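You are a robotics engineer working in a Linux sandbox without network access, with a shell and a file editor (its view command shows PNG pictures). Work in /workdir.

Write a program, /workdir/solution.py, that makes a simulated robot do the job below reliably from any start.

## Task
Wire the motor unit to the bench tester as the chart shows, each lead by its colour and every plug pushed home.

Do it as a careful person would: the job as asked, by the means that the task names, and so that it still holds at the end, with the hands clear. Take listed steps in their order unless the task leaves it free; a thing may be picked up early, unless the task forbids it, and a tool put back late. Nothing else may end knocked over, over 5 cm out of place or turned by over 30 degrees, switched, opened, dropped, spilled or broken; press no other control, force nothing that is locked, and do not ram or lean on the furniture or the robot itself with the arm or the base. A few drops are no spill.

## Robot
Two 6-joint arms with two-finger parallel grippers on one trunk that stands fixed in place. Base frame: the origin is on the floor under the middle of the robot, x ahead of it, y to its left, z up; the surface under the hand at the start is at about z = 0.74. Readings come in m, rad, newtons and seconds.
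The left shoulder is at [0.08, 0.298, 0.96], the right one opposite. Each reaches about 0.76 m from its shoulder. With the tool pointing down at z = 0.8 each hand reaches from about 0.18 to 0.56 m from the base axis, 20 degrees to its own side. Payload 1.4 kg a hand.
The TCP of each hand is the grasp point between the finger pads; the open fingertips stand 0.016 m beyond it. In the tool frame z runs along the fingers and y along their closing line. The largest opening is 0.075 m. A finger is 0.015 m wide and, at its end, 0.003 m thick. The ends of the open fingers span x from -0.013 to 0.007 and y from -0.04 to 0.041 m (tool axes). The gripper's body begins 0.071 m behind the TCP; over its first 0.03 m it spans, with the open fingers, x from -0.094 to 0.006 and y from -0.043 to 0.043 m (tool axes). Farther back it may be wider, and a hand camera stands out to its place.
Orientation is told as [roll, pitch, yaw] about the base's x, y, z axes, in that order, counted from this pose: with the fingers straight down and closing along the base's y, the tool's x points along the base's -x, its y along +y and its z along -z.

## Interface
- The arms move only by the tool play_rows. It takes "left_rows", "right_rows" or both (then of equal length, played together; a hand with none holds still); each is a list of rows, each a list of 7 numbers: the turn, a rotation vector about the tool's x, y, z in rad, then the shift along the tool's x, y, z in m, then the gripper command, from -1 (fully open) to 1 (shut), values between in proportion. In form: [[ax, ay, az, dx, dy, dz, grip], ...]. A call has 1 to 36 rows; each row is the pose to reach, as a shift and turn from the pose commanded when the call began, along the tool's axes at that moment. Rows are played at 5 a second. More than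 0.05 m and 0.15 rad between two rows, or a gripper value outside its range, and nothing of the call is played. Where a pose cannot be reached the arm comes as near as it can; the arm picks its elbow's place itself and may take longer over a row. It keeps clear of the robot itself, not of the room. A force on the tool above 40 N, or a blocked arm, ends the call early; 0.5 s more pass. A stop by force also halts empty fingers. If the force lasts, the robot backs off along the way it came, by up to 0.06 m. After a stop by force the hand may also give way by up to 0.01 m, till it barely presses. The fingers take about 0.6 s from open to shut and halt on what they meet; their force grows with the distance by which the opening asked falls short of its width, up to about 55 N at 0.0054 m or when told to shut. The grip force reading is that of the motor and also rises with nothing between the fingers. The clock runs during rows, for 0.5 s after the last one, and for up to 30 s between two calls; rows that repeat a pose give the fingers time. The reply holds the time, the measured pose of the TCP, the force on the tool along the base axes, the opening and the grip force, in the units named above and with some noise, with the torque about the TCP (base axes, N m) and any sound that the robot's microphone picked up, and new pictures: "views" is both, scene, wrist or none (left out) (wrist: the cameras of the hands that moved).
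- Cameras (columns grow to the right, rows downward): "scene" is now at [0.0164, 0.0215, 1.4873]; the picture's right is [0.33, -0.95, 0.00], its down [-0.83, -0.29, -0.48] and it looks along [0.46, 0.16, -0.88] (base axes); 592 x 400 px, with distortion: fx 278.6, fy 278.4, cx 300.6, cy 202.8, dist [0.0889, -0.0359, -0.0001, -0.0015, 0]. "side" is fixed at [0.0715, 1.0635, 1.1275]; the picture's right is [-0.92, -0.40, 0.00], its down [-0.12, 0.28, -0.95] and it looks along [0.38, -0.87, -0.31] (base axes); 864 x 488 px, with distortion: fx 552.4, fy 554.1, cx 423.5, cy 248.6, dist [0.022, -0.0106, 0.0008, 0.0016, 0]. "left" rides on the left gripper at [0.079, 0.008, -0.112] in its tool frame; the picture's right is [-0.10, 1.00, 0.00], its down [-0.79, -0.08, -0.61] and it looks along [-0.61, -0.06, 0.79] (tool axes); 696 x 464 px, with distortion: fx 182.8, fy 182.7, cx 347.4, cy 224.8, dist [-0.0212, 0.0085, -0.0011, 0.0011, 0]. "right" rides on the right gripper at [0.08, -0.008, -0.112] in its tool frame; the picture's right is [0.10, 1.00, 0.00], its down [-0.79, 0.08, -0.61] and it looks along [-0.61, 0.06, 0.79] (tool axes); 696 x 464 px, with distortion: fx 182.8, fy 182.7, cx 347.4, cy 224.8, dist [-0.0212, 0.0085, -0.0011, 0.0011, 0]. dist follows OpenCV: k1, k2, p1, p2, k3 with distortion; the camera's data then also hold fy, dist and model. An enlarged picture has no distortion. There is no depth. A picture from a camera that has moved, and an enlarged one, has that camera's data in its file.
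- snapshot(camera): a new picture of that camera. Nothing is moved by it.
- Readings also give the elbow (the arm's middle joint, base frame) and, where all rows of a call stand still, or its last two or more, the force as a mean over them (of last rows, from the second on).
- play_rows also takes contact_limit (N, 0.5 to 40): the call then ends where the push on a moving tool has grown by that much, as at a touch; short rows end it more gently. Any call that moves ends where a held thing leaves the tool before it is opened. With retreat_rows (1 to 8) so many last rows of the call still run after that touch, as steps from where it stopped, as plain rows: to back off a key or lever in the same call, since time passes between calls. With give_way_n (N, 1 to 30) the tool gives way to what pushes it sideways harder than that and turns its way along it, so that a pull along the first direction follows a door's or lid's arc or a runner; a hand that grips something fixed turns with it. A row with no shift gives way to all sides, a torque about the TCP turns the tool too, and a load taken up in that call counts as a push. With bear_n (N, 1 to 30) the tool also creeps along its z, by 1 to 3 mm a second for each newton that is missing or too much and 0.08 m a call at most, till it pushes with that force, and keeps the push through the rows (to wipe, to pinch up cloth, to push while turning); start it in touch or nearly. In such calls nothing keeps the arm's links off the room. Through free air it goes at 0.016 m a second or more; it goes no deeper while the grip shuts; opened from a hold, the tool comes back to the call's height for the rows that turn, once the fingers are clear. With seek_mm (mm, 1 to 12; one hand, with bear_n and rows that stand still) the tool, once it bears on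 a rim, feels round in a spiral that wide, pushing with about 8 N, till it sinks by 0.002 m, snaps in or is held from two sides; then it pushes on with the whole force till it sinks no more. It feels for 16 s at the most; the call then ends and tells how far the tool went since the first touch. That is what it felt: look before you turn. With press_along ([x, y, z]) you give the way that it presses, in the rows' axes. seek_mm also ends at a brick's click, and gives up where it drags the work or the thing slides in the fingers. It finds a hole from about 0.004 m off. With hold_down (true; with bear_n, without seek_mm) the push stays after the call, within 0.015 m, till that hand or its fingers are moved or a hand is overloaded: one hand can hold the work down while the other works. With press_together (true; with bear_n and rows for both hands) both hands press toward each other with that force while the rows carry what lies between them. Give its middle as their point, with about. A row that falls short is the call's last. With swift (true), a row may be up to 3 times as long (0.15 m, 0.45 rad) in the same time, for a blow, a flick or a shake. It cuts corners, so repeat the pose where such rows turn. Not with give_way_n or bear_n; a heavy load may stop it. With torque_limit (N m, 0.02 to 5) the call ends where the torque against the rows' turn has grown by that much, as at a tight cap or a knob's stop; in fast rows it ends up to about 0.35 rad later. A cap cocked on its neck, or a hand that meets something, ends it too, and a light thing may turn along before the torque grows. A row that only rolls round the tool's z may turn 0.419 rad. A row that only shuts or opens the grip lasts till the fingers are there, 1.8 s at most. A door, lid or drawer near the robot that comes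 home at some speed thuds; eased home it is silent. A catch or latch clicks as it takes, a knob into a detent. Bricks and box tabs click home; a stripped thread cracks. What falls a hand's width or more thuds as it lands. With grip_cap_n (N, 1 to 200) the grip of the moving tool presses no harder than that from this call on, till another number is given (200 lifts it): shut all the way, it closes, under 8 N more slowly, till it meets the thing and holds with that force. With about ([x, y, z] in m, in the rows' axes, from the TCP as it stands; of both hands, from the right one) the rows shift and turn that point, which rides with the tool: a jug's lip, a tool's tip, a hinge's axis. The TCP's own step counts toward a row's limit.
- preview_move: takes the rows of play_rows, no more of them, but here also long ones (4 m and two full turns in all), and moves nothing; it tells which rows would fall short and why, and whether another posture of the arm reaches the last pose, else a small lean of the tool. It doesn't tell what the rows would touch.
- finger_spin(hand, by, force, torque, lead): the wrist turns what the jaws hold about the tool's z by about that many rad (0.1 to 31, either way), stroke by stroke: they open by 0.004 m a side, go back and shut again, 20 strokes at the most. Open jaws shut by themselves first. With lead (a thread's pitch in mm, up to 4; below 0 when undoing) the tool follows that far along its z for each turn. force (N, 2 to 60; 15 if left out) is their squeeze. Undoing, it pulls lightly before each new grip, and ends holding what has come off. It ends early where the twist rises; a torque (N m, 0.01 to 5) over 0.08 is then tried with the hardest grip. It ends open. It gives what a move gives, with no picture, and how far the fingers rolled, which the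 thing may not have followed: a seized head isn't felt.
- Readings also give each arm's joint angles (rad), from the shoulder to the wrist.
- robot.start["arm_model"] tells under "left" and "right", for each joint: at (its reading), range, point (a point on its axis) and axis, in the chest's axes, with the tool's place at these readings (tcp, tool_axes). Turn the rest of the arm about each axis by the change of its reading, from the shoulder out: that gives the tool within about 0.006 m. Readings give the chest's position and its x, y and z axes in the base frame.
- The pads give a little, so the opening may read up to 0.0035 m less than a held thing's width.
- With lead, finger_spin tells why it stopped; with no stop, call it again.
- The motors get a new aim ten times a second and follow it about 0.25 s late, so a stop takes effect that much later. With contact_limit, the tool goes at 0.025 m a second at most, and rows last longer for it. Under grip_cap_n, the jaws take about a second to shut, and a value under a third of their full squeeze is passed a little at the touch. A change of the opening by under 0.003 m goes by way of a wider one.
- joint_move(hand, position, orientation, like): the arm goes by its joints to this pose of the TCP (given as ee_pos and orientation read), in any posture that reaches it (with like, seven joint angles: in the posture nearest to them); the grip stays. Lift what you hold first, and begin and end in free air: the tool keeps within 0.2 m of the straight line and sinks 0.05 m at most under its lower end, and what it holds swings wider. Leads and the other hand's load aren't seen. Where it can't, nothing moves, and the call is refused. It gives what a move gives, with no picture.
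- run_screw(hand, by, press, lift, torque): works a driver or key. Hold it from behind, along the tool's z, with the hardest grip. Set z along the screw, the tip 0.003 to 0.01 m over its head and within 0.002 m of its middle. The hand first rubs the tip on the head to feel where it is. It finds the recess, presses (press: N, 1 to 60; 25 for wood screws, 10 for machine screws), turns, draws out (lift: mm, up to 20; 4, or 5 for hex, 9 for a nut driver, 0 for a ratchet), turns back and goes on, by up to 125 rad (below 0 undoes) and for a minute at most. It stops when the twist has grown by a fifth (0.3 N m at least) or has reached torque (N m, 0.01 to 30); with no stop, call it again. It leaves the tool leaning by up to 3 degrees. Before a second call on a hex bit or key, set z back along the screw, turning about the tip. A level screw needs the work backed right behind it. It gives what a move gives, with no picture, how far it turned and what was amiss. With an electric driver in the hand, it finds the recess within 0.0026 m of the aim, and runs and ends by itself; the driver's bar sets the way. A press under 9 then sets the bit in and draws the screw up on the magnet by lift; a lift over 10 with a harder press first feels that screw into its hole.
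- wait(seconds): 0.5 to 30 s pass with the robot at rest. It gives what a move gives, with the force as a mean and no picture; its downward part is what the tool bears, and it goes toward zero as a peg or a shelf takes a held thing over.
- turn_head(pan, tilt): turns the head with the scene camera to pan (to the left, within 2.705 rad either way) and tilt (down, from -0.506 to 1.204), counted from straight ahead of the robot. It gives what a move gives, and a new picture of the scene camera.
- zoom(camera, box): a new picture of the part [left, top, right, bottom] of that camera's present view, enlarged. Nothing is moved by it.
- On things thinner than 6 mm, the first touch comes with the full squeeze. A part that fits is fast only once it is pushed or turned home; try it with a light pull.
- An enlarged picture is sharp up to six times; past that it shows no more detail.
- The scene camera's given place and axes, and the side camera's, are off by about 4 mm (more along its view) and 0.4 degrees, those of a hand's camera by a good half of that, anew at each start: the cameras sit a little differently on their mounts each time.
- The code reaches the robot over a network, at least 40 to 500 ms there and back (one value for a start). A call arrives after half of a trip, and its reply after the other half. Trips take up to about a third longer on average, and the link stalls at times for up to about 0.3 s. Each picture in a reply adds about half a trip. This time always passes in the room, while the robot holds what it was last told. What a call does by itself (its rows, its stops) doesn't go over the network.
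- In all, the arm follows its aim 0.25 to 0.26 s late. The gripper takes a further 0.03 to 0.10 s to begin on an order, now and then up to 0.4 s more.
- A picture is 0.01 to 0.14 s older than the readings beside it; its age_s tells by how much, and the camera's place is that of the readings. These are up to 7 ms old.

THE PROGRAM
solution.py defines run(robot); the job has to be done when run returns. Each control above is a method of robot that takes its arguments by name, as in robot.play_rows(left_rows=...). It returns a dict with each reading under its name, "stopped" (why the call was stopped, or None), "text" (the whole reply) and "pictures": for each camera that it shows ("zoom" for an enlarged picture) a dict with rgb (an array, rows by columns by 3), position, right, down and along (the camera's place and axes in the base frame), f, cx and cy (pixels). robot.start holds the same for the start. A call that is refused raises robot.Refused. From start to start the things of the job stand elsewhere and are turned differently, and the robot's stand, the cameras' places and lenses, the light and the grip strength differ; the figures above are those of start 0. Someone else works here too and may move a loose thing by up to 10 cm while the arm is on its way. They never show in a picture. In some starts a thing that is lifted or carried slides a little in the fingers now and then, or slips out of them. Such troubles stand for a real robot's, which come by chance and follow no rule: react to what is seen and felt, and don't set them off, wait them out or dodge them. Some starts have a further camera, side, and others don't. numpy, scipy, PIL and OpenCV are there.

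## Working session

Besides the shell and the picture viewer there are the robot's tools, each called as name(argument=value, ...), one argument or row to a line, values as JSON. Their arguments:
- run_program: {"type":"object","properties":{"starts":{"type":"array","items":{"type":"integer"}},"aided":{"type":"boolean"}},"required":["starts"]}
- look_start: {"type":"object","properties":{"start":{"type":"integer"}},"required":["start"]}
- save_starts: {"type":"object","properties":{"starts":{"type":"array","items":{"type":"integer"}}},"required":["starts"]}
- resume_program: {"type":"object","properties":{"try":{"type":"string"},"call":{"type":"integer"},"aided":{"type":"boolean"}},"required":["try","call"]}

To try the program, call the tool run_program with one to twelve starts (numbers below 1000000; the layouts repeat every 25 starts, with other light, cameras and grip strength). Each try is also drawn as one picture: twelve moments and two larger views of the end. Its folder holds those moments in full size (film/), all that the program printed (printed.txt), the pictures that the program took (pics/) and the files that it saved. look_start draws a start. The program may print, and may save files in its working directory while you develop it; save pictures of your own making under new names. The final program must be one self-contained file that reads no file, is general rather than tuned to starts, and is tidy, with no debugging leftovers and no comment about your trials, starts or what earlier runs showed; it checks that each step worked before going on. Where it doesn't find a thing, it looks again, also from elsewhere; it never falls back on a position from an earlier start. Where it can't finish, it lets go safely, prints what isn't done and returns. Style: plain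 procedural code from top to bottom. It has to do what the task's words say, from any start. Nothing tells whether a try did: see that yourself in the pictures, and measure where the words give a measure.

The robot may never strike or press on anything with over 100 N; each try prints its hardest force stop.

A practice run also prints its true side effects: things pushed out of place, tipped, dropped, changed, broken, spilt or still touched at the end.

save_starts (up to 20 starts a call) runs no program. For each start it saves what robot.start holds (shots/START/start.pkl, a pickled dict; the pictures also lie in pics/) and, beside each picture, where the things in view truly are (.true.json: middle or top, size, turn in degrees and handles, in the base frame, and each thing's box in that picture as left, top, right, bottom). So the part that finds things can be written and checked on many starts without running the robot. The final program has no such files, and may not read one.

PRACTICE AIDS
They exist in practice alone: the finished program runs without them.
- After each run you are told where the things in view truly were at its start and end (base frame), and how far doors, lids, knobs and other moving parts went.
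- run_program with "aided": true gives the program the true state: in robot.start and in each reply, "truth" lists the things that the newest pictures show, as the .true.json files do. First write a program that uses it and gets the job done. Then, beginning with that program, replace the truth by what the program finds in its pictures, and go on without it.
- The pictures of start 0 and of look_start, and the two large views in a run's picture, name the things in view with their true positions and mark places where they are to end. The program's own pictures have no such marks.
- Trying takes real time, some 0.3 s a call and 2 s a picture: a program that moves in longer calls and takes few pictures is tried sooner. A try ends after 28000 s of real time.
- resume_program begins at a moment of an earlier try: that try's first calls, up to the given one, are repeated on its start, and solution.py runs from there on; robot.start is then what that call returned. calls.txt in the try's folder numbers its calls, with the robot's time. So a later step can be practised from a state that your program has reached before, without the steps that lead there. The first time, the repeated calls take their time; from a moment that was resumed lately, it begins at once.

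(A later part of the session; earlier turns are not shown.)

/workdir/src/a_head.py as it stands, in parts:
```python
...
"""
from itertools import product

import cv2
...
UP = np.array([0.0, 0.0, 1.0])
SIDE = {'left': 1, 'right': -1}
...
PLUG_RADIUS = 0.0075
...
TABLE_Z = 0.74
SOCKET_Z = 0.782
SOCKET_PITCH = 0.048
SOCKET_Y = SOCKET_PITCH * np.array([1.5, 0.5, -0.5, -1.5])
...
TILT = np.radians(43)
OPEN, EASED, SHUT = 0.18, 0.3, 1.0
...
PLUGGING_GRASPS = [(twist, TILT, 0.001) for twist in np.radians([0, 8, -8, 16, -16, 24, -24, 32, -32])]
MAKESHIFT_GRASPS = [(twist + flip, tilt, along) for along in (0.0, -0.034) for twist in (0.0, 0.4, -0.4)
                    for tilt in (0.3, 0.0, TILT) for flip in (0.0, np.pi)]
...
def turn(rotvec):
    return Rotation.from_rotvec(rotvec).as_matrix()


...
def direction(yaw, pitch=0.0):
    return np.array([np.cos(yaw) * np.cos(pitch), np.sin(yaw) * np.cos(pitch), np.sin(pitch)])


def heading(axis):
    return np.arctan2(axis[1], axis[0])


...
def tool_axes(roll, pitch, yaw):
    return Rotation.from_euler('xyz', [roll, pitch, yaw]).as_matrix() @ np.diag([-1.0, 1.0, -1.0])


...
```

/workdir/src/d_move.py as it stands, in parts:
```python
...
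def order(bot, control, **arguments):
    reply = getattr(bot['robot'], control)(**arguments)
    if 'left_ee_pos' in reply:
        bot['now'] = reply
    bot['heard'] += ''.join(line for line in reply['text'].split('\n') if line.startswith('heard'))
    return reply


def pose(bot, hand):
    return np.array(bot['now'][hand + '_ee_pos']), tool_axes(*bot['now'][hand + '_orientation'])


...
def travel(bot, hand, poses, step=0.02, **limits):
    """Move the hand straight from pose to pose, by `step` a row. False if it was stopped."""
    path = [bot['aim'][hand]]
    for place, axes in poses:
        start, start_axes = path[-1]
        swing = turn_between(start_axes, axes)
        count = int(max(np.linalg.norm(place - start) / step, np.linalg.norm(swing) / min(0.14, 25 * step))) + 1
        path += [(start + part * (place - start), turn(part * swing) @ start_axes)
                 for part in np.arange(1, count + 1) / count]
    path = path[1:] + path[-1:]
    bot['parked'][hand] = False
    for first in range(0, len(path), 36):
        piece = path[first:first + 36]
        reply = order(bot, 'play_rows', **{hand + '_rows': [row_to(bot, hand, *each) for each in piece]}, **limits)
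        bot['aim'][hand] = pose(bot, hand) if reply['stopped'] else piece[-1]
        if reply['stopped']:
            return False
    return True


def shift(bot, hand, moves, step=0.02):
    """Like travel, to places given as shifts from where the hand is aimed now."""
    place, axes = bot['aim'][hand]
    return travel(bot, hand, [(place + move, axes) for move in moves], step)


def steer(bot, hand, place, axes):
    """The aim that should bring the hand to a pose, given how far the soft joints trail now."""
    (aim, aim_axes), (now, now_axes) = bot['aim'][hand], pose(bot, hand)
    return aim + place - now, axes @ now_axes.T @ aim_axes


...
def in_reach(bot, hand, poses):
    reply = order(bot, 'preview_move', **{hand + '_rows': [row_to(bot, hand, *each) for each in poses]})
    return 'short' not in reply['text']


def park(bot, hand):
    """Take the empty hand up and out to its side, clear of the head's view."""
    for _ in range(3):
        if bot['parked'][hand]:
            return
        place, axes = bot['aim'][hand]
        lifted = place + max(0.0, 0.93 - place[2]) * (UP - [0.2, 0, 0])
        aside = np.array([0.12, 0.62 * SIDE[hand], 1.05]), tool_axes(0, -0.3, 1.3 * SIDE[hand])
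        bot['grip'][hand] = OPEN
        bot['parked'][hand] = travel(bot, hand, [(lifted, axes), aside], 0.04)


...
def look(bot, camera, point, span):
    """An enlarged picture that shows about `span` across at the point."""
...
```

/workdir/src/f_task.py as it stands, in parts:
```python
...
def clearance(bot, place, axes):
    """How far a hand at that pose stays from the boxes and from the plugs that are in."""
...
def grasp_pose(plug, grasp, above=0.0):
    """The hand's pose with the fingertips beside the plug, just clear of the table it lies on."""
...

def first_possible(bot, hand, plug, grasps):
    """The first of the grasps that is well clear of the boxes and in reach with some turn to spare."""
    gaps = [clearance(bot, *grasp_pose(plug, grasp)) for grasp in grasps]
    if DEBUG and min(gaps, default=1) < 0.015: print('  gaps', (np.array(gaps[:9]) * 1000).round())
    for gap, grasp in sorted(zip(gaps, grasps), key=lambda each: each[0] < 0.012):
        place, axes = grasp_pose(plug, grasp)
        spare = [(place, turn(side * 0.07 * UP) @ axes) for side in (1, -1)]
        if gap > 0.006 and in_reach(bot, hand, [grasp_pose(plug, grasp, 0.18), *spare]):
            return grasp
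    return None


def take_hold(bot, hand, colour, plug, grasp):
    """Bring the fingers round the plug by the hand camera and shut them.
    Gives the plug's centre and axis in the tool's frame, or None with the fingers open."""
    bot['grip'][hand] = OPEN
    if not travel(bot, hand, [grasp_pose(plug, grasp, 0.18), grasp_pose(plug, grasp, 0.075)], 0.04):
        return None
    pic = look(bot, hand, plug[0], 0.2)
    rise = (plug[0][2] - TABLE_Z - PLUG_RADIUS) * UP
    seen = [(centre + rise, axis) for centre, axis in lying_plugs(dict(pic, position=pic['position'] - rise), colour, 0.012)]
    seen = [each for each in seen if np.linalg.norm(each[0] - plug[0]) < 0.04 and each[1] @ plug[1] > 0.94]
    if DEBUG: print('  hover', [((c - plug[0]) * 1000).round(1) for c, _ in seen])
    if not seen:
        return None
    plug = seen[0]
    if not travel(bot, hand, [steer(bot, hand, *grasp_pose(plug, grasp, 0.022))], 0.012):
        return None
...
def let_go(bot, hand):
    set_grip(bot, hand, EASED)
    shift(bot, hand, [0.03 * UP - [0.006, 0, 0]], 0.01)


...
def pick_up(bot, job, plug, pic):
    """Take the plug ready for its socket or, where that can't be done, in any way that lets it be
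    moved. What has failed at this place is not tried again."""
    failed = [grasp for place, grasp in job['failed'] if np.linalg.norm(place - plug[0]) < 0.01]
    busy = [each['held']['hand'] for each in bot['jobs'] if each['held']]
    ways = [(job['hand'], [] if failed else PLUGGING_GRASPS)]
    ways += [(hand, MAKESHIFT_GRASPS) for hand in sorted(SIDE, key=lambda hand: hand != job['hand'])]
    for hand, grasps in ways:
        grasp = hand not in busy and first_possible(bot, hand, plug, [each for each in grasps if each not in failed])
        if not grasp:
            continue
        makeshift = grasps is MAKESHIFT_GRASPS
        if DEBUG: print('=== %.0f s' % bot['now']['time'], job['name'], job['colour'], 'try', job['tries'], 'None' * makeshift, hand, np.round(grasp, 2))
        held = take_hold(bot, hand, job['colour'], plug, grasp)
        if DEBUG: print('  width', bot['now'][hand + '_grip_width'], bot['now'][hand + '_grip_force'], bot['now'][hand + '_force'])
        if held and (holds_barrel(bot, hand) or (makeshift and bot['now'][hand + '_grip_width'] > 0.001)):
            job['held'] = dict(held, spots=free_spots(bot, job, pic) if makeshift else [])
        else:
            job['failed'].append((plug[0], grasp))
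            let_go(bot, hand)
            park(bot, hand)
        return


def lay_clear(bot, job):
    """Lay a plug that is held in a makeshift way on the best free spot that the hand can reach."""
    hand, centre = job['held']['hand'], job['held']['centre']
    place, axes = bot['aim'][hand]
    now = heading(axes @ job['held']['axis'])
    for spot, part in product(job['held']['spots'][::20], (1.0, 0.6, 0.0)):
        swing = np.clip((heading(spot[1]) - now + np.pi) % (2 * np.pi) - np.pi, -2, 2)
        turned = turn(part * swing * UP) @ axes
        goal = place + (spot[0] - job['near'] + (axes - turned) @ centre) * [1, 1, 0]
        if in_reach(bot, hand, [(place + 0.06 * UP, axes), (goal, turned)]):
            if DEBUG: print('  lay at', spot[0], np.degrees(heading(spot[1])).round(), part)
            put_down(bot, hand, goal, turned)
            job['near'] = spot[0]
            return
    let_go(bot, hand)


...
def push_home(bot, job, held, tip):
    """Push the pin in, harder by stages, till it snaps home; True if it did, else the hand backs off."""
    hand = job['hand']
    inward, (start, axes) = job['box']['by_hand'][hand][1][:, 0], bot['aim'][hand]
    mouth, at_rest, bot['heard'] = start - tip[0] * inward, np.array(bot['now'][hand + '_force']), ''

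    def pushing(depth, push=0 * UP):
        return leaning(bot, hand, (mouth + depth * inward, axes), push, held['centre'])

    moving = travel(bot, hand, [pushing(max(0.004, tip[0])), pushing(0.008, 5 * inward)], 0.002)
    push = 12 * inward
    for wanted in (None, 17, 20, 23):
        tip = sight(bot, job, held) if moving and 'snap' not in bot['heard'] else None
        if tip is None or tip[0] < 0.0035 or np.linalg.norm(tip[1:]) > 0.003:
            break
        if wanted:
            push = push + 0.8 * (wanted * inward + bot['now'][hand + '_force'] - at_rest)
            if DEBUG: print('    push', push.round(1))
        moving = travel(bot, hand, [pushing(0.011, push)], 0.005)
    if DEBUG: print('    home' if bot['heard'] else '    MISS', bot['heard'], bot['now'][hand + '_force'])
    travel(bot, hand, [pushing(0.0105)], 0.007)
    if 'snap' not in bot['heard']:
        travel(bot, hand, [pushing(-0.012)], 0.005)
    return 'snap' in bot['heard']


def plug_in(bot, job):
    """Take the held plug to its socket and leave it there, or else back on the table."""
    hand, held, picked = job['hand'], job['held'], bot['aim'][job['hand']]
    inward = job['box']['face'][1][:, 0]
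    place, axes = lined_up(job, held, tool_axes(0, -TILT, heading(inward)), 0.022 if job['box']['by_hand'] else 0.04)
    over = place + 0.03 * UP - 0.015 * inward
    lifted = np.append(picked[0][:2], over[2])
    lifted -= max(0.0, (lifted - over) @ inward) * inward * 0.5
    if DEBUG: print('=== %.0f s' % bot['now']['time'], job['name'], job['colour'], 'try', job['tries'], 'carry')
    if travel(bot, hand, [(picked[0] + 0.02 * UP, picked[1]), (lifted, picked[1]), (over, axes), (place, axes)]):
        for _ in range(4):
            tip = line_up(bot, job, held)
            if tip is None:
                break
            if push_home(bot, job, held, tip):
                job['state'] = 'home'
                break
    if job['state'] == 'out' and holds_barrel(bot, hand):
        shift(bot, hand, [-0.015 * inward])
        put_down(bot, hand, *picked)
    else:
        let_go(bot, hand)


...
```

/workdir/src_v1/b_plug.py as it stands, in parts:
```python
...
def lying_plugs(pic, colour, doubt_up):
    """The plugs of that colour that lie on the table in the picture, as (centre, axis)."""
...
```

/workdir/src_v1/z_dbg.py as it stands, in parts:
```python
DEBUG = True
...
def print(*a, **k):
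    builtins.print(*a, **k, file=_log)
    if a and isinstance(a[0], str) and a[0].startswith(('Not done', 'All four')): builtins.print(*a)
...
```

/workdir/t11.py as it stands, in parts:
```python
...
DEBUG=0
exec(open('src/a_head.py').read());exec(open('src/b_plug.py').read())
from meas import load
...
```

```bash
cd /workdir && cat src/e_survey.py src/b_plug.py src/c_face.py src/z_dbg.py build.sh summ.py dev.py
```

```text
# ---------------------------------------------------------------- what the head finds

def find_boxes(bot):
    """Find both rows of sockets; the dark box is the motor unit, the pale one the tester."""
    for head_pose in HEAD_POSES:
        face_head(bot, head_pose)
        for y in (0.38, -0.12, 0.13, 0.63, -0.37):
            for sockets in socket_rows(look(bot, 'scene', np.array([0.5, y, SOCKET_Z]), 0.6)):
                if any(np.linalg.norm(box['face'][0] - sockets.mean(0)) < 0.1 for box in bot['boxes'].values()):
                    continue
                pic = look(bot, 'scene', sockets.mean(0), 0.3)
                for close in socket_rows(pic)[:1]:
                    box = learn_box(pic, close)
                    name = 'motor unit' if box['shade'] < 0.75 else 'tester'
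                    bot['boxes'][name] = dict(box, height=BOX_HEIGHT[name], by_hand={})
                    if DEBUG: print(name, box['face'][0], np.degrees(heading(box['face'][1][:, 0])), box['shade'], len(box['spots']))
            if len(bot['boxes']) == 2:
                level_head(bot)
                return True
    return False


def level_head(bot):
    """Correct the head camera's height by the height at which it sees the sockets."""
    bot['mount_error']['scene'] = (between_boxes(bot)[2] - SOCKET_Z) * UP
    for box in bot['boxes'].values():
        box['face'] = box['face'][0] - bot['mount_error']['scene'], box['face'][1]


def between_boxes(bot):
    return np.mean([box['face'][0] for box in bot['boxes'].values()], 0)


def find_chart(bot):
    for head_pose in HEAD_POSES:
        face_head(bot, head_pose)
        for y, span in ((-0.05, 0.7), (-0.05, 0.45), (0.35, 0.7), (-0.45, 0.7)):
            rows = read_chart(look(bot, 'scene', between_boxes(bot) + [0.25, y, 0.11], span))
            if rows:
                return rows
    return None


def list_jobs(bot, motor_colours, tester_colours):
    """One job for each socket. Each box is filled from its inner end outward, so that no plug
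    has to be carried across a cable that already hangs from it."""
    motor_is_left = bot['boxes']['motor unit']['face'][0][1] > bot['boxes']['tester']['face'][0][1]
    for name, colours in (('motor unit', motor_colours), ('tester', tester_colours)):
        hand = 'left' if motor_is_left == (name == 'motor unit') else 'right'
        for socket in ((3, 2, 1, 0) if hand == 'left' else (0, 1, 2, 3)):
            box = bot['boxes'][name]
            bot['jobs'].append({'name': name, 'box': box, 'socket': socket, 'colour': colours[socket], 'hand': hand,
                                'state': 'out', 'held': None, 'tries': 0, 'failed': [],
                                'near': box['face'][0] + [-0.12, 0.14 * SIDE[hand], -0.035]})


def other_end(bot, job):
    return next(each for each in bot['jobs'] if each['colour'] == job['colour'] and each is not job)


def plugs_by_head(bot, pic, colour):
    """Loose plugs only: those in a socket seem to lie behind the face."""
    return [plug for plug in lying_plugs(pic, colour, 0.001) if plug[0][0] < between_boxes(bot)[0] + 0.12
            and all(box_distance(box, plug[0][None]) > 0.004 for box in bot['boxes'].values())]


def find_plug(bot, job):
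    """The job's plug and the head picture that shows it, or None: near where it was, else anywhere."""
    middle, side = between_boxes(bot), SIDE[job['hand']]
    other_is_in = other_end(bot, job)['state'] != 'out'
    for head_pose in HEAD_POSES[:3]:
        face_head(bot, head_pose)
        spots = [(job['near'], 0.5)] + [(middle + [-0.12, y * side, -0.035], 0.65) for y in (0.35, 0.05, 0.6, -0.3)]
        for spot, span in spots:
            pic = look(bot, 'scene', spot, span)
            plugs = [plug for plug in plugs_by_head(bot, pic, job['colour'])
                     if other_is_in or (plug[0][1] - middle[1]) * side > -0.05]
            if plugs:
                plug = max(plugs, key=lambda plug: plug[0][1] * side)
                job['near'] = plug[0]
                others = sum(colour_mask(pic, colour) for colour in HUES if colour != job['colour'])
                return plug, dict(pic, others=others.astype(np.float32))
    return None


def clutter(pic, plug):
    """How much of the ground that the fingers need is covered by other leads."""
    ground = np.stack(np.meshgrid(np.linspace(-0.022, 0.016, 20), np.linspace(-0.02, 0.02, 21), [0.0]), -1)[:, :, 0]
    return sample(pic['others'], project(pic, plug[0] - 0.004 * UP + ground @ frame_along(plug[1]).T)).mean()


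def check_sockets(bot):
    """Set each job to 'home', 'proud' or 'out' by what the head sees."""
    face_head(bot, HEAD_POSES[0])
    for name, box in bot['boxes'].items():
        face, inward = box['face'], box['face'][1][:, 0]
        pic = look(bot, 'scene', face[0] - 0.015 * inward, 0.3)
        for job in (job for job in bot['jobs'] if job['name'] == name):
            seat = socket_place(face, job['socket']) - (PIN_TIP - PIN_LENGTH) * inward
            centre, axis, fit = fit_plug(pic, job['colour'], seat, inward, [0.005, 0.002, 0.0003, 0.05, 0.03])
            off = (centre - seat) @ face[1]
            is_in = fit > 0.4 and abs(off[1]) < 0.003 and axis @ inward > 0.97
            job['state'] = 'out' if not is_in else 'home' if off[0] > -0.002 else 'proud'
            job['seen'] = centre, axis
            if DEBUG: print('check', name, job['colour'], job['state'], (off * 1000).round(1), round(fit, 2))


# ---------------------------------------------------------------- seeing plugs

def outline(pic, centre, axis, profile):
    """Sides (start, run, outward normal) of the outline of a round part in the picture."""
    angles = np.linspace(0, 2 * np.pi, 48, endpoint=False)
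    circle = np.column_stack([np.cos(angles), np.sin(angles)]) @ frame_along(axis)[:, 1:].T
    pixels = project(pic, np.concatenate([centre + s * axis + r * circle for s, r in profile]))
    corners = pixels[cv2.convexHull(pixels.astype(np.float32), returnPoints=False)[:, 0]]
    runs = np.roll(corners, -1, 0) - corners
    keep = np.linalg.norm(runs, axis=1) > 1e-3
    return corners[keep], runs[keep], unit(runs[keep])[:, ::-1] * [1, -1]


def beyond(sides, pixels):
    """How far pixels lie outside an outline."""
    corners, _, normals = sides
    return (pixels @ normals.T - np.sum(normals * corners, 1)).max(1)


def along_outline(sides, count):
    corners, runs, normals = sides
    lengths = np.linalg.norm(runs, axis=1)
    starts = np.cumsum(lengths) - lengths
    places = (np.arange(count) + 0.5) / count * lengths.sum()
    k = np.searchsorted(starts, places) - 1
    return corners[k] + runs[k] * ((places - starts[k]) / lengths[k])[:, None], normals[k]


def colour_edges(tinted, pixels, normals, reach):
    """From each pixel, the nearby place along its normal where the colour ends."""
    steps = np.arange(-reach - 3, reach + 3.01, 0.5)
    values = sample(tinted, pixels[:, None] + steps[:, None] * normals[:, None])
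    fall = values[:, 5:-7] - values[:, 7:-5]
    ends = np.clip(1 - values[:, 12:] / (values[:, 1:-11] + 1) - 0.3, 0, 1)
    score = fall * ends
    best, rows = np.clip(score.argmax(1), 1, score.shape[1] - 2), np.arange(len(pixels))
    shift = steps[best + 6] + 0.5 * vertex(fall[rows, best - 1], fall[rows, best], fall[rows, best + 1])
    return (pixels + shift[:, None] * normals)[score[rows, best] > 1.2]


def fit_plug(pic, colour, centre, axis, doubt, held=False):
    """Fit the plug's shape to the picture, from a guess that is good to about `doubt`
    (along, across, up, yaw, pitch). Gives centre, axis and the part of the outline that fits."""
    tinted, frame = tint(pic, colour), frame_along(axis)
    radius = PLUG_RADIUS * pixels_per_metre(pic, centre)
    x, nudges = np.zeros(5), np.diag([2e-5] * 3 + [5e-4] * 2)

    def placed(x):
        return centre + frame @ x[:3], frame @ direction(x[3], x[4])

    def misses(x):
        return np.concatenate([beyond(outline(pic, *placed(x), BARREL), rim),
                               beyond(outline(pic, *placed(x), SLEEVE), collar)])

    def residuals(x):
        miss = misses(x) / max(0.7, reach / 4)
        return np.concatenate([0.4 * np.sign(miss) * np.sqrt(np.log1p(miss ** 2)), x / doubt])

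    def slopes(x):
        here = residuals(x)
        return np.column_stack([(residuals(x + nudge) - here) / nudge.sum() for nudge in nudges])

    for part in (0.6, 0.35, 0.15, 0.07):
        reach = max(2, round(part * radius))
        middle, forward = placed(x)
        pixels, normals = along_outline(outline(pic, middle, forward, BARREL), 120)
        if held:
            # The fingers hide the upper flanks.
            rear, above = project(pic, middle - 0.0125 * forward + [0 * UP, 0.001 * UP])
            clear = ((pixels - rear) @ (above - rear) < 0) | (normals @ unit(above - rear) > 0.7)
            pixels, normals = pixels[clear], normals[clear]
        rim, wanted = colour_edges(tinted, pixels, normals, reach), len(pixels)
        if len(rim) < 20:
            return centre, axis, 0.0
        pixels, normals = along_outline(outline(pic, middle, forward, SLEEVE), 40)
        on_barrel = beyond(outline(pic, middle, forward, BARREL), pixels) < -0.25 * radius
        collar = np.empty((0, 2))
        if on_barrel.any() and forward @ unit(middle - pic['position']) > 0.5:
            collar = colour_edges(tinted, pixels[on_barrel], -normals[on_barrel], reach)
        x = least_squares(residuals, x, slopes, x_scale=nudges.sum(1), max_nfev=12).x
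    fitting = np.abs(misses(x)[:len(rim)]) < max(0.8, 0.025 * radius)
    return *placed(x), fitting.sum() / wanted


def likeliest_axis(pic, coloured, centre):
    """The level axis that best explains a coloured blob as a barrel with its dark sleeve and
    its cable behind it, and a score for that."""
    frames = np.array([frame_along(direction(yaw)) for yaw in np.radians(np.arange(0, 360, 10))])
    body = [[s, t, 0] for s in (-0.011, 0.011) for t in (-0.005, 0.005)]
    flanks = [[s, t, 0] for s in (-0.008, 0.008) for t in (-0.013, 0.013)]
    sleeve = [[-s, 0, 0.001] for s in (0.017, 0.019, 0.021)]
    cable = [[-s, 0, 0] for s in (0.026, 0.029, 0.032)]

    def seen(image, spots):
        return sample(image, project(pic, centre + np.array(spots) @ frames.transpose(0, 2, 1))).mean(1)

    light = blur(pic['rgb'].max(2), 1.0)
    dark = np.clip(1 - seen(light, sleeve) / (seen(light, body) + 1), 0, 1)
    score = seen(coloured, body) - seen(coloured, flanks) + dark + 0.5 * seen(coloured, cable)
    return frames[score.argmax(), :, 0], score.max()


def lying_plugs(pic, colour, doubt_up):
    """The plugs of that colour that lie on the table in the picture, as (centre, axis)."""
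    height, width = pic['rgb'].shape[:2]
    pixels = np.stack(np.meshgrid(np.arange(width), np.arange(height)), -1)
    scale = pixels_per_metre(pic, at_height(pic, pixels, TABLE_Z + PLUG_RADIUS))
    plugs, blobs_taken = [], []
    for strictness in (0.7, 1.0, 0.45):
        mask = cv2.morphologyEx(colour_mask(pic, colour, strictness), cv2.MORPH_CLOSE, np.ones((3, 3)))
        thick = (cv2.distanceTransform(mask, cv2.DIST_L2, 5) > 0.0043 * scale) & (scale > 500)
        _, _, blobs, middles = cv2.connectedComponentsWithStats(thick.astype(np.uint8))
        for blob, middle in list(zip(blobs, middles))[1:30]:
            place = at_height(pic, middle, TABLE_Z + PLUG_RADIUS)
            size = 0.018 * pixels_per_metre(pic, place)
            if (blob[2:4].max() > 3 * size or min(*middle, *([width, height] - middle)) < size
                    or any(np.linalg.norm(middle - taken) < size for taken in blobs_taken)):
                continue
            axis, score = likeliest_axis(pic, blur(mask, 1.0), place)
            if score > 1.0:
                centre, axis, fit = fit_plug(pic, colour, place, axis, [0.01, 0.01, doubt_up, 0.4, 0.08])
                if DEBUG > 1: print('   cand', colour, strictness, centre, np.degrees(heading(axis)).round(), 'fit', round(fit, 2), 'score', score)
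                if fit > 0.52:
                    plugs.append((centre, axis))
                    blobs_taken.append(middle)
    return plugs


# ---------------------------------------------------------------- seeing the chart and the boxes

def read_chart(pic):
    """The colours of the chart's upper and lower row of dots, from left to right, or None."""
    dots, colours = [], []
    for colour in HUES:
        mask = np.pad(colour_mask(pic, colour)[2:-2, 2:-2], 2)
        depth = blur(cv2.distanceTransform(mask, cv2.DIST_L2, 5), 0.8)
        for _ in range(8):
            place, radius = peak(depth)
            if radius < 0.0035 * pic['f'] / 1.1:
                break
            cv2.circle(depth, tuple(int(v) for v in place.round()), int(3 * radius), 0, -1)
            dots.append(place)
            colours.append(colour)
    dots, rows = np.array(dots), []
    for row in rows_of_four(dots, 0.12):
        run = dots[row[3]] - dots[row[0]]
        if len({colours[k] for k in row}) == 4 and run[0] > max(2 * abs(run[1]), 0.08 * pic['f']):
            rows.append(row)
    if len(rows) != 2:
        return None
    upper, lower = sorted(rows, key=lambda row: dots[row, 1].mean())
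    return [colours[k] for k in upper], [colours[k] for k in lower]


def socket_rows(pic):
    """Each row of four sockets in a head picture, as four places from left to right."""
    light, size = grey(pic), 0.002 * pic['f']
    dip = blur(light, 2 * size) - blur(light, 0.6 * size)
    rows, cols = np.nonzero((dip == cv2.dilate(dip, np.ones((5, 5)))) & (dip > 2))
    if len(rows) < 4:
        return []
    places = at_height(pic, np.column_stack([cols, rows]), SOCKET_Z)
    angles = np.linspace(0, 2 * np.pi, 16, endpoint=False)
    circle = np.column_stack([0 * angles, np.cos(angles), np.sin(angles)])
    ring, hole = (sample(blur(light, 0.6), project(pic, places[:, None] + r * circle)) for r in (0.0062, 0.001))
    score = (ring.mean(1) - hole.mean(1)) / (ring.std(1) + 0.05 * ring.mean(1) + 1e-6)
    places = places[score > 3.2]
    found = []
    for row in rows_of_four(places, 0.05):
        step = (places[row[0]] - places[row[3]]) / 3
        if abs(np.linalg.norm(step) / SOCKET_PITCH - 1) < 0.1 and step[1] > 0.8 * SOCKET_PITCH:
            found.append(places[row])
    return found


def face_grid(span, step):
    return np.stack(np.meshgrid(np.arange(span[1], span[0] - step / 2, -step),
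                                np.arange(span[3], span[2] - step / 2, -step)), -1)


def face_view(pic, face, span, step):
    """A part of the face as it would look from straight ahead."""
    return sample(grey(pic), project(pic, face_points(face, face_grid(span, step))))


def face_of_sockets(pic, sockets):
    """The face on which four sockets lie; each hole is centred by its symmetry."""
    for _ in range(3):
        axes = frame_along(unit(np.cross(sockets[0] - sockets[3], UP)))
        centred = []
        for place in sockets:
            view = face_view(pic, (place, axes), (-0.011, 0.011, -0.011, 0.011), 2e-4)
            mirrored = view[::-1, ::-1][12:-12, 12:-12].copy()
            half = len(mirrored) // 2
            disc = cv2.circle(np.zeros_like(mirrored), (half, half), half, 1, -1)
            shift = peak(cv2.matchTemplate(view, mirrored, cv2.TM_CCOEFF_NORMED, mask=disc))[0] - 12
            centred.append(face_points((place, axes), -shift * 1e-4))
        sockets = at_height(pic, project(pic, centred), SOCKET_Z)
    scale = 3 * SOCKET_PITCH / np.linalg.norm(sockets[0] - sockets[3])
    return pic['position'] + scale * (sockets.mean(0) - pic['position']), axes


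def learn_box(pic, sockets):
    """Keep a box's face and its marked spots, so that a hand camera can find its place by them."""
    face = face_of_sockets(pic, sockets)
    view = face_view(pic, face, FACE_SPAN, FACE_PIXEL)
    image = np.log(blur(view, 1.0) + 8)
    marked = np.pad(cv2.cornerMinEigenVal(image, 2 * PATCH - 3, 3)[PATCH:-PATCH, PATCH:-PATCH], PATCH)
    spots, faintest = [], 0.03 * marked.max()
    while marked.max() > faintest:
        row, col = np.unravel_index(marked.argmax(), marked.shape)
        spots.append((col, row))
        cv2.circle(marked, (int(col), int(row)), 12, 0, -1)
    spots = np.array(spots)
    drawn = face_grid(FACE_SPAN, FACE_PIXEL)[spots[:, 1], spots[:, 0]]
    # The print lies a little behind the sockets' rings, which shifts it in a slanting view.
    slant = (face_points(face, drawn) - pic['position']) @ face[1]
    printed = np.hypot(np.abs(drawn[:, :1] - SOCKET_Y).min(1), drawn[:, 1]) > 0.015
    true = drawn + RING_PROUD * printed[:, None] * slant[:, 1:] / slant[:, :1]
    rings = np.median(sample(grey(pic), project(pic, [[socket_place(face, k) + 0.007 * UP for k in range(4)]])))
    return {'face': face, 'image': image, 'spots': spots, 'drawn': drawn, 'true': true,
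            'shade': np.median(view) / rings}


def spot_scores(pic, box, face, reach, stride=1):
    """For each spot of the box, how well it matches at each shift within reach."""
    span = np.array(FACE_SPAN) + reach * FACE_PIXEL * np.array([-1, 1, -1, 1])
    view = cv2.GaussianBlur(face_view(pic, face, span, FACE_PIXEL), (0, 0), 0.5, sigmaY=1.2)
    view, scores = np.log(blur(view, 1.0) + 8), []
    for col, row in box['spots'] - PATCH:
        wide, size = 2 * (PATCH + reach) + 1, 2 * PATCH + 1
        area = view[row:row + wide:stride, col:col + wide:stride].copy()
        patch = box['image'][row:row + size:stride, col:col + size:stride].copy()
        scores.append(cv2.matchTemplate(area, patch, cv2.TM_CCOEFF_NORMED))
    return scores


def see_face(pic, box, guess):
    """Where the box's face is according to this hand picture, or None if it isn't recognised."""
    eye = pic['position']
    votes = sum(cv2.dilate(np.clip(scores - 0.6, 0, 1) ** 2, np.ones((7, 7)))
                for scores in spot_scores(pic, box, guess, 100, 2))
    face = face_points(guess, (100 - 2 * peak(blur(votes, 2))[0]) * FACE_PIXEL), guess[1]

    def moved(x):
        return eye + turn(x[3:]) @ (face[0] - eye) + x[:3], turn(x[3:]) @ face[1]

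    def misses(x):
        origin, axes = moved(x)
        hits = eye + sights * ((origin - eye) @ axes[:, 0] / (sights @ axes[:, 0]))[:, None]
        return (hits - origin) @ axes[:, 1:] - box['true'][matched]

    def residuals(x):
        miss, (origin, axes) = misses(x) / softness, moved(x)
        size = np.linalg.norm(miss, axis=1, keepdims=True) + 1e-9
        return np.concatenate([(miss * np.sqrt(np.log1p(size ** 2)) / size).ravel(),
                               turn_between(guess[1], axes) / 0.1, (origin - guess[0]) / 0.03])

    for reach, softness in ((24, 2e-3), (14, 1e-3), (8, 4e-4), (4, 2e-4), (3, 2e-4)):
        shifts, scores = map(np.array, zip(*map(peak, spot_scores(pic, box, face, reach))))
        matched = scores > 0.82
        if matched.sum() < 12:
            return None
        sights = unit(face_points(face, (box['drawn'] - (shifts - reach) * FACE_PIXEL)[matched]) - eye)
        x = least_squares(residuals, np.zeros(6), x_scale=[1e-3] * 3 + [1e-2] * 3, max_nfev=30).x
        agreeing = np.sum(np.linalg.norm(misses(x), axis=1) < 4e-4)
        face = moved(x)
    if DEBUG: print('      face', agreeing, 'of', matched.sum(), len(matched))
    return face if agreeing >= 20 else None


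DEBUG = True
np.set_printoptions(precision=4, suppress=True, linewidth=200)
import builtins
_log = open('log.txt', 'w', buffering=1)
def print(*a, **k):
    builtins.print(*a, **k, file=_log)
    if a and isinstance(a[0], str) and a[0].startswith(('Not done', 'All four')): builtins.print(*a)
_order, _n = order, [0]
def order(bot, control, **arguments):
    reply = _order(bot, control, **arguments)
    _n[0] += 1
    extra = [l for l in reply['text'].split('\n') if not l.startswith(('time', 'left_', 'right_', 'chest', 'head ', 'stops so', 'every row', 'left joints', 'right joints')) and 'times; it' not in l]
    if extra: print('  !', _n[0], control, ' | '.join(extra)[:260])
    if control == 'zoom': print('  #%d' % _n[0], end=' ')
    return reply
#!/bin/bash
cd /workdir
if [ "$1" = final ]; then cat src/[a-f]_*.py | grep -v 'if DEBUG' > solution.py
else cat src/[a-f]_*.py src/z_dbg.py "$@" > solution.py; fi
python3 -c "import ast;ast.parse(open('solution.py').read())" && wc -l solution.py
import sys,glob,re
for run in sorted(sum([glob.glob(f'/workdir/runs/{a}*') for a in sys.argv[1:]],[])):
    try: t=open(run+'/log.txt').read()
    except OSError: print(run,'no log');continue
    out=[]
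    for part in t.split('=== ')[1:]:
        m=re.match(r'(\d+) s (motor unit|tester) (\w+) try (\d+) (.*)',part.split('\n')[0])
        tag=m[2][0].upper()+m[3][0]; carry=m[5].startswith('carry')
        ev=''
        if 'None' in m[5]: ev+=' CLEAR'
        if 'hover []' in part: ev+=' nohover'
        w=re.search(r'width ([\d.]+)',part)
        if w and not 0.012<float(w[1])<0.0135: ev+=' w'+w[1]
        fz=[float(x) for x in re.findall(r'grasp .* F \[.*, (\S+)\]',part)]
        if fz and max(fz)>10: ev+=f' Fz{max(fz):.0f}'
        ev+=' MISS'*part.count('MISS')
        for k in('pop','thud','stopped','room','proud'):
            if k in part: ev+=f' {k}*{part.count(k)}'
        if re.search(r'play_rows.*short',part): ev+=' short'
        if carry and 'home heard: snap' not in part: ev+=' NOSNAP'
        fits=[float(x) for x in re.findall(r'held .* fit ([\d.]+)',part)]
        if fits and min(fits)<0.6: ev+=f' fit{min(fits)}'
        faces=[int(x) for x in re.findall(r'face (\d+) of',part)]
        if faces and min(faces)<26: ev+=f' face{min(faces)}'
        if carry: out.append(f"{tag}{part.count('tip [')}{'('+m[1]+'s'+ev+')' if ev else ''}")
        elif ev: out.append(f"<{tag} {m[1]}s{ev}>")
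    offs=[float(x) for x in re.findall(r'check .* home \[ *(\S+)',t)]
    print(run.split('/')[-1],' '.join(out),'| min',min(offs,default=None),t.strip().split('\n')[-1][-60:].replace('All four leads are wired as the chart shows.','OK'))
import pickle,json,glob,sys,time
DEBUG=True
for f in sorted(glob.glob('/workdir/src/[a-f]_*.py')): exec(open(f).read())
from meas import load
from mont import mont
np.set_printoptions(precision=4,suppress=True,linewidth=200)
def pics(run): return sorted(f[:-4] for f in glob.glob(f'/workdir/runs/{run}/pics/*_zoom.png'))
def callpic(run,n):
    """picture of call n"""
    kinds=[l.split()[3] for l in open(f'/workdir/runs/{run}/calls.txt')]
    return load(pics(run)[kinds[:n].count('zoom')-1])
```

```bash
cd /workdir && ls runs/016_start102; head -60 runs/016_start102/log.txt; head -40 runs/016_start102/calls.txt | cut -c1-400
```

```text
calls.txt
film
film.png
log.txt
pics
printed.txt
solution.py
  #4   #5 motor unit [0.4596 0.4124 0.7823] -0.2434582860552412 0.4813106 212
  #6   #7 tester [ 0.4621 -0.0662  0.7748] -0.2410554650400719 1.0370238 177
  #8   #9   #10   #11   #12   #13 found motor unit blue [0.2471 0.5676 0.7473] 62.0 clutter 0.0
  ! 14 preview_move left hand would fall short: row 2, 3 (row 2: the arm would meet the robot's body; short by 0.078 m and 0.035 rad; no clear posture reaches the last pose from here; it does with the tool turned by [-0.105, -0.175, -0.175] rad about the base axes)
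=== 8 s motor unit blue try 1  left [0.14 0.75 0.  ]
  #17   hover [array([-3.7, 14.4,  8.8])]
  ! 18 play_rows left hand out of reach, approached as far as the arm can: row 3 (row 3: the arm would meet the robot's body; short by 0.01 m and 0.035 rad)
  #19   tips [0. 0. 0.] [0. 0. 0.]
  grasp [ 10.6   6.8 -46.9] [61.3  3.9] fit 0.84 F [0.3, -1.3, 1.9]
  ! 20 play_rows left hand out of reach, approached as far as the arm can: row 2 (row 2: the arm would meet the robot's body; short by 0.005 m and 0.017 rad)
  #21   grasp [ 10.8   6.8 -46.8] [61.4  3.8] fit 0.82 F [0.4, -1.0, 2.4]
  ! 22 play_rows left hand out of reach, approached as far as the arm can: row 2 (row 2: the arm would meet the robot's body; short by 0.005 m and 0.017 rad)
  #23   grasp [ 10.7   6.8 -46.7] [61.3  3.8] fit 0.86 F [0.5, -1.4, 1.9]
  ! 24 play_rows left hand out of reach, approached as far as the arm can: row 2 (row 2: the arm would meet the robot's body; short by 0.005 m and 0.017 rad)
  #25   grasp [ 10.8   6.7 -46.6] [61.3  3.8] fit 0.84 F [-0.3, -0.9, 2.5]
  width 0.0309 0.0 [-0.3, -0.9, 2.5]
  ! 27 play_rows left hand out of reach, approached as far as the arm can: row 1 (row 1: the arm would meet the robot's body; short by 0.008 m and 0.0 rad)
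  ! 28 play_rows left hand out of reach, approached as far as the arm can: row 1 (row 1: the arm would meet the robot's body; short by 0.036 m and 0.0 rad)
  #29   #30   #31   #32   #33   #35   #36   #37   #38   #39   #41   #42   #43   #44   #45   #47 found tester blue [ 0.2412 -0.1783  0.7473] -62.0 clutter 0.0
  ! 48 preview_move right hand would fall short: row 1, 2, 3 (row 1: joint 4, 6 at its end (1 is at the shoulder); short by 0.097 m and 0.087 rad; no clear posture reaches the last pose from here; it does with the tool turned by [0.227, 0.401, -0.244] rad about the base axes)
  ! 49 preview_move right hand would fall short: row 1, 2, 3 (row 1: joint 6 at its end (1 is at the shoulder); short by 0.065 m and 0.07 rad; no clear posture reaches the last pose from here; it does with the tool turned by [0.175, 0.436, -0.244] rad about the base axes)
  ! 50 preview_move right hand would fall short: row 1, 2, 3 (row 1: joint 4 at its end (1 is at the shoulder); short by 0.139 m and 0.105 rad; no clear posture reaches the last pose from here; it does with the tool turned by [0.279, 0.367, -0.244] rad about the base axes)
  ! 51 preview_move right hand would fall short: row 2, 3 (row 2: the arm would meet the robot's body; short by 0.084 m and 0.035 rad; no clear posture reaches the last pose from here; it does with the tool turned by [0.105, 0.454, -0.244] rad about the base axes)
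  ! 52 preview_move right hand would fall short: row 1, 2, 3 (row 1: joint 4 at its end (1 is at the shoulder); short by 0.163 m and 0.14 rad; no clear posture reaches the last pose from here; it does with the tool turned by [0.524, 0.07, 0.0] rad about the base axes)
  ! 53 preview_move right hand would fall short: row 2, 3 (row 2: the arm would meet the robot's body; short by 0.084 m and 0.035 rad; no clear posture reaches the last pose from here)
  ! 54 preview_move right hand would fall short: row 1, 2, 3 (row 1: joint 4 at its end (1 is at the shoulder); short by 0.183 m and 0.157 rad; no clear posture reaches the last pose from here)
  ! 55 preview_move right hand would fall short: row 2, 3 (row 2: the arm would meet the robot's body; short by 0.085 m and 0.035 rad; no clear posture reaches the last pose from here)
  ! 56 preview_move right hand would fall short: row 1, 2, 3 (row 1: joint 4 at its end (1 is at the shoulder); short by 0.195 m and 0.209 rad; no clear posture reaches the last pose from here)
  ! 57 preview_move right hand would fall short: row 2, 3 (row 2: the arm would meet the robot's body; short by 0.02 m and 0.0 rad; another posture of the arm reaches the last pose)
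  ! 58 preview_move right hand would fall short: row 1, 2, 3 (row 1: joint 4 at its end (1 is at the shoulder); short by 0.248 m and 1.623 rad; another posture of the arm reaches the last pose)
=== 43 s tester blue try 1 None right [0. 0. 0.]
  #61   hover [array([ 3.4, -6.2, -4.8])]
  #63   tips [ 3.  -0.8 -1.1] [-2.   2.3  1.1]
  grasp [  4.9   3.2 -21.1] [-64.4  -1.6] fit 0.81 F [-0.6, 0.5, 2.1]
  ! 64 play_rows stopped in row 10 (right hand): the force on the tool changed by as much as was asked; the commanded pose now lies on the row's line, as far along as the tool got
  #65   grasp [ 1.  -0.1 -0.7] [-64.2  -2. ] fit 0.75 F [2.6, -0.1, 1.4]
  width 0.0128 55.9 [2.0, 0.0, -0.4]
  lay at [ 0.3571 -0.2662  0.7475] -40.0 1.0
  #73 found tester blue [ 0.3532 -0.2682  0.7473] -40.0 clutter 0.0
=== 72 s tester blue try 2  right [0.   0.75 0.  ]
  #76   hover [array([ 4.7, -7.1, -5.9])]
  #78   tips [0. 0. 0.] [-2.   2.3  1.1]
  grasp [ 10.9   0.3 -18.9] [-41.  -12.2] fit 0.84 F [-0.8, 1.0, 1.5]
  #80   grasp [-0.6  0.   1.1] [-40.9 -12. ] fit 0.86 F [-0.5, 0.3, 2.6]
  width 0.0128 55.9 [-0.4, 1.3, 2.0]
=== 85 s tester blue try 2 carry
  #83       face 64 of 70 177
      held [-2.8 -0.5 11.8] [-42.3  -0.1] fit 0.84 1 F [-1.6, -1.6, 2.6]
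    tip [-46.6   4.1  -0.5] [0.1 5.3]
  #85       face 62 of 66 177
      held [-2.8 -0.4 11.6] [-42.5   0. ] fit 0.85 1 F [-2.6, -2.3, 1.8]
    tip [-10.1   1.4   1.5] [ 0.6 -0.2]
  #87       face 63 of 68 177
      held [-2.7 -0.3 11.5] [-42.4  -0. ] fit 0.85 1 F [-3.1, -3.1, 1.3]
    tip [-4.4 -0.4  0.4] [0.1 0.1]
  #89       face 61 of 66 177
      held [-2.8 -0.9 11.5] [-42.6   0. ] fit 0.84 1 F [-13.4, -4.2, 6.0]
    tip [5.1 0.3 0.4] [0.3 0.1]
  ! 90 play_rows heard: snap
    home heard: snap [-15.8, -1.1, 7.4]
1 3.5 s play_rows
2 7.1 s play_rows
3 8.5 s turn_head
4 8.9 s zoom
5 9.3 s zoom
6 9.8 s zoom
7 10.2 s zoom
8 10.7 s zoom
9 11.2 s zoom
10 11.8 s zoom
11 12.5 s zoom
12 13.2 s zoom
13 13.7 s zoom
14 14.3 s preview_move
15 14.6 s preview_move
16 17.2 s play_rows
17 17.5 s zoom
18 19.2 s play_rows
19 19.5 s zoom
20 20.9 s play_rows
21 21.1 s zoom
22 22.5 s play_rows
23 22.8 s zoom
24 24.1 s play_rows
25 24.5 s zoom
26 26.3 s play_rows
27 27.3 s play_rows
28 28.8 s play_rows
29 29.0 s zoom
30 29.5 s zoom
31 30.1 s zoom
32 30.6 s zoom
33 31.2 s zoom
34 33.0 s turn_head
35 33.4 s zoom
36 34.4 s zoom
37 35.2 s zoom
38 35.6 s zoom
39 36.8 s zoom
40 38.9 s turn_head
```

```bash
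cd /workdir && rm -rf src_v2 && cp -r src src_v2 && python3 - <<'EOF'
import re
def sub(path, old, new):
    s=open(path).read()
    assert s.count(old)==1, (path, old, s.count(old))
    open(path,'w').write(s.replace(old,new))
D='src/d_move.py'; F='src/f_task.py'; A='src/a_head.py'
sub(D,'''    """Move the hand straight from pose to pose, by `step` a row. False if it was stopped."""''',
      '''    """Move the hand straight from pose to pose, by `step` a row. False if it didn't get there."""''')
sub(D,'''        bot['aim'][hand] = pose(bot, hand) if reply['stopped'] else piece[-1]
        if reply['stopped']:
            return False
    return True
''','''        if reply['stopped'] or 'out of reach' in reply['text']:
            bot['aim'][hand] = pose(bot, hand)
            return False
        bot['aim'][hand] = piece[-1]
    return True
''')
sub(D,'''def park(bot, hand):
    """Take the empty hand up and out to its side, clear of the head's view."""
    for _ in range(3):
        if bot['parked'][hand]:
            return
        place, axes = bot['aim'][hand]
        lifted = place + max(0.0, 0.93 - place[2]) * (UP - [0.2, 0, 0])
        aside = np.array([0.12, 0.62 * SIDE[hand], 1.05]), tool_axes(0, -0.3, 1.3 * SIDE[hand])
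        bot['grip'][hand] = OPEN
        bot['parked'][hand] = travel(bot, hand, [(lifted, axes), aside], 0.04)
''','''def raised(bot, hand, rise, lean=0.2):
    """The hand's pose that much higher, on a way that leans from the boxes or from the robot."""
    place, axes = bot['aim'][hand]
    return place + [np.clip(OPEN_GROUND_X - place[0], -lean * rise, lean * rise), 0, rise], axes


def park(bot, hand):
    """Take the empty hand up and out to its side, clear of the head's view."""
    place, orientation = np.array([0.12, 0.62 * SIDE[hand], 1.05]), [0.0, -0.3, 1.3 * SIDE[hand]]
    for lean in (0.2, 0.5, 1.0):
        if bot['parked'][hand]:
            return
        bot['grip'][hand] = OPEN
        way = [raised(bot, hand, max(0.0, 0.93 - bot['aim'][hand][0][2]), lean), (place, tool_axes(*orientation))]
        bot['parked'][hand] = travel(bot, hand, way, 0.04)
        if not bot['parked'][hand] and pose(bot, hand)[0][2] > 0.91:
            reply = order(bot, 'joint_move', hand=hand, position=place.tolist(), orientation=orientation)
            bot['aim'][hand], bot['parked'][hand] = pose(bot, hand), not reply['stopped']
''')
sub(A,'''SOCKET_Z = 0.782
''','''OPEN_GROUND_X = 0.35
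SOCKET_Z = 0.782
''')
sub(F,'''def first_possible(bot, hand, plug, grasps):
    """The first of the grasps that is well clear of the boxes and in reach with some turn to spare."""
    gaps = [clearance(bot, *grasp_pose(plug, grasp)) for grasp in grasps]
    if DEBUG and min(gaps, default=1) < 0.015: print('  gaps', (np.array(gaps[:9]) * 1000).round())
    for gap, grasp in sorted(zip(gaps, grasps), key=lambda each: each[0] < 0.012):
        place, axes = grasp_pose(plug, grasp)
        spare = [(place, turn(side * 0.07 * UP) @ axes) for side in (1, -1)]
        if gap > 0.006 and in_reach(bot, hand, [grasp_pose(plug, grasp, 0.18), *spare]):
            return grasp
    return None


def take_hold(bot, hand, colour, plug, grasp):
    """Bring the fingers round the plug by the hand camera and shut them.
    Gives the plug's centre and axis in the tool's frame, or None with the fingers open."""
    bot['grip'][hand] = OPEN
    if not travel(bot, hand, [grasp_pose(plug, grasp, 0.18), grasp_pose(plug, grasp, 0.075)], 0.04):
        return None
    pic = look(bot, hand, plug[0], 0.2)
    rise = (plug[0][2] - TABLE_Z - PLUG_RADIUS) * UP
    seen = [(centre + rise, axis) for centre, axis in lying_plugs(dict(pic, position=pic['position'] - rise), colour, 0.012)]
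    seen = [each for each in seen if np.linalg.norm(each[0] - plug[0]) < 0.04 and each[1] @ plug[1] > 0.94]
    if DEBUG: print('  hover', [((c - plug[0]) * 1000).round(1) for c, _ in seen])
    if not seen:
        return None
    plug = seen[0]
    if not travel(''','''def clear_grasps(bot, plug, grasps):
    """The grasps that keep the hand off the boxes, those with room to spare first."""
    gaps = [clearance(bot, *grasp_pose(plug, grasp)) for grasp in grasps]
    if DEBUG and min(gaps, default=1) < 0.015: print('  gaps', (np.array(gaps[:9]) * 1000).round())
    return [grasp for gap, grasp in sorted(zip(gaps, grasps), key=lambda each: each[0] < 0.012) if gap > 0.006]


def can_reach(bot, hand, plug, grasp):
    """Whether the hand can go down to the plug in that grasp, with some turn and shift to spare."""
    way = [grasp_pose(plug, grasp, 0.18)]
    for twist, outward in product((0.05, -0.05), (0.006, -0.006)):
        moved = plug[0] + outward * direction(heading(plug[0] - [0, 0.3 * SIDE[hand], 0])), turn(twist * UP) @ plug[1]
        way += [steer(bot, hand, *grasp_pose(moved, grasp, above)) for above in (0.075, 0.0, 0.075)]
    return in_reach(bot, hand, way)


def hover(bot, hand, colour, plug, grasp):
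    """Bring the open hand over the plug. Gives the plug as the hand camera sees it, or None."""
    bot['grip'][hand] = OPEN
    if not travel(bot, hand, [grasp_pose(plug, grasp, 0.18), grasp_pose(plug, grasp, 0.075)], 0.04):
        return None
    pic = look(bot, hand, plug[0], 0.2)
    rise = (plug[0][2] - TABLE_Z - PLUG_RADIUS) * UP
    for centre, axis in lying_plugs(dict(pic, position=pic['position'] - rise), colour, 0.012):
        if DEBUG: print('  hover', ((centre + rise - plug[0]) * 1000).round(1))
        if np.linalg.norm(centre + rise - plug[0]) < 0.04 and axis @ plug[1] > 0.94:
            return centre + rise, axis
    if DEBUG: print('  hover []')
    return None


def approach(bot, hand, colour, plug, grasps):
    """Hover in the first grasp that is in reach of the plug, also where the hand camera then sees it.
    Gives that grasp, None if there is none, and what hover gives."""
    for grasp in clear_grasps(bot, plug, grasps):
        if can_reach(bot, hand, plug, grasp):
            if DEBUG: print('  grasp is', hand, np.round(grasp, 2))
            plug = hover(bot, hand, colour, plug, grasp)
            if plug is None or can_reach(bot, hand, plug, grasp):
                return grasp, plug
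    return None, None


def take_hold(bot, hand, colour, plug, grasp):
    """From the hover, bring the fingers round the plug by the hand camera and shut them.
    Gives the plug's centre and axis in the tool's frame, or None with the fingers open."""
    if plug is None or not travel(''')
sub(F,'''    shift(bot, hand, [0.03 * UP - [0.006, 0, 0]], 0.01)''','''    travel(bot, hand, [raised(bot, hand, 0.03)], 0.01)''')
sub(F,'''        grasp = hand not in busy and first_possible(bot, hand, plug, [each for each in grasps if each not in failed])
        if not grasp:
            continue
        makeshift = grasps is MAKESHIFT_GRASPS
        if DEBUG: print('=== %.0f s' % bot['now']['time'], job['name'], job['colour'], 'try', job['tries'], 'None' * makeshift, hand, np.round(grasp, 2))
        held = take_hold(bot, hand, job['colour'], plug, grasp)
''','''        if hand in busy:
            continue
        makeshift = grasps is MAKESHIFT_GRASPS
        if DEBUG: print('=== %.0f s' % bot['now']['time'], job['name'], job['colour'], 'try', job['tries'], 'None' * makeshift, hand)
        grasp, seen = approach(bot, hand, job['colour'], plug, [each for each in grasps if each not in failed])
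        if grasp is None:
            park(bot, hand)
            continue
        held = take_hold(bot, hand, job['colour'], seen, grasp)
''')
sub(F,'''    hand = job['hand']
    held = take_hold(bot, hand, job['colour'], job['seen'], (0.0, TILT, 0.001))
''','''    hand, grasp = job['hand'], PLUGGING_GRASPS[0]
    held = take_hold(bot, hand, job['colour'], hover(bot, hand, job['colour'], job['seen'], grasp), grasp)
''')
sub(F,'''        shift(bot, hand, [-0.015 * inward])
''','''        place, axes = bot['aim'][hand]
        travel(bot, hand, [(place - 0.015 * inward, axes)])
''')
sub(D,'''def shift(bot, hand, moves, step=0.02):
    """Like travel, to places given as shifts from where the hand is aimed now."""
    place, axes = bot['aim'][hand]
    return travel(bot, hand, [(place + move, axes) for move in moves], step)


''','')
EOF
grep -n "shift(" src/*.py; sed -i "s/if re.search(r'play_rows.\*short',part): ev+=' short'/if re.search(r'play_rows.*short',part): ev+=' short'\n        if part.count('grasp is')>1: ev+=' rehover'\n        if 'joint_move' in part: ev+=' JM'/" summ.py; ./build.sh
```

```text
1142 solution.py
```

```bash
cd /workdir && python3 - <<'EOF'
def sub(path, old, new):
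    s=open(path).read()
    assert s.count(old)==1, (path, old, s.count(old))
    open(path,'w').write(s.replace(old,new))
D='src/d_move.py'; F='src/f_task.py'; A='src/a_head.py'
sub(D,'''            reply = order(bot, 'joint_move', hand=hand, position=place.tolist(), orientation=orientation)
            bot['aim'][hand], bot['parked'][hand] = pose(bot, hand), not reply['stopped']
''','''            with suppress(bot['robot'].Refused):
                reply = order(bot, 'joint_move', hand=hand, position=place.tolist(), orientation=orientation)
                bot['aim'][hand], bot['parked'][hand] = pose(bot, hand), not reply['stopped']
''')
sub(A,'from itertools import product\n','from contextlib import suppress\nfrom itertools import product\n')
EOF
./build.sh
```

```text
1144 solution.py
```

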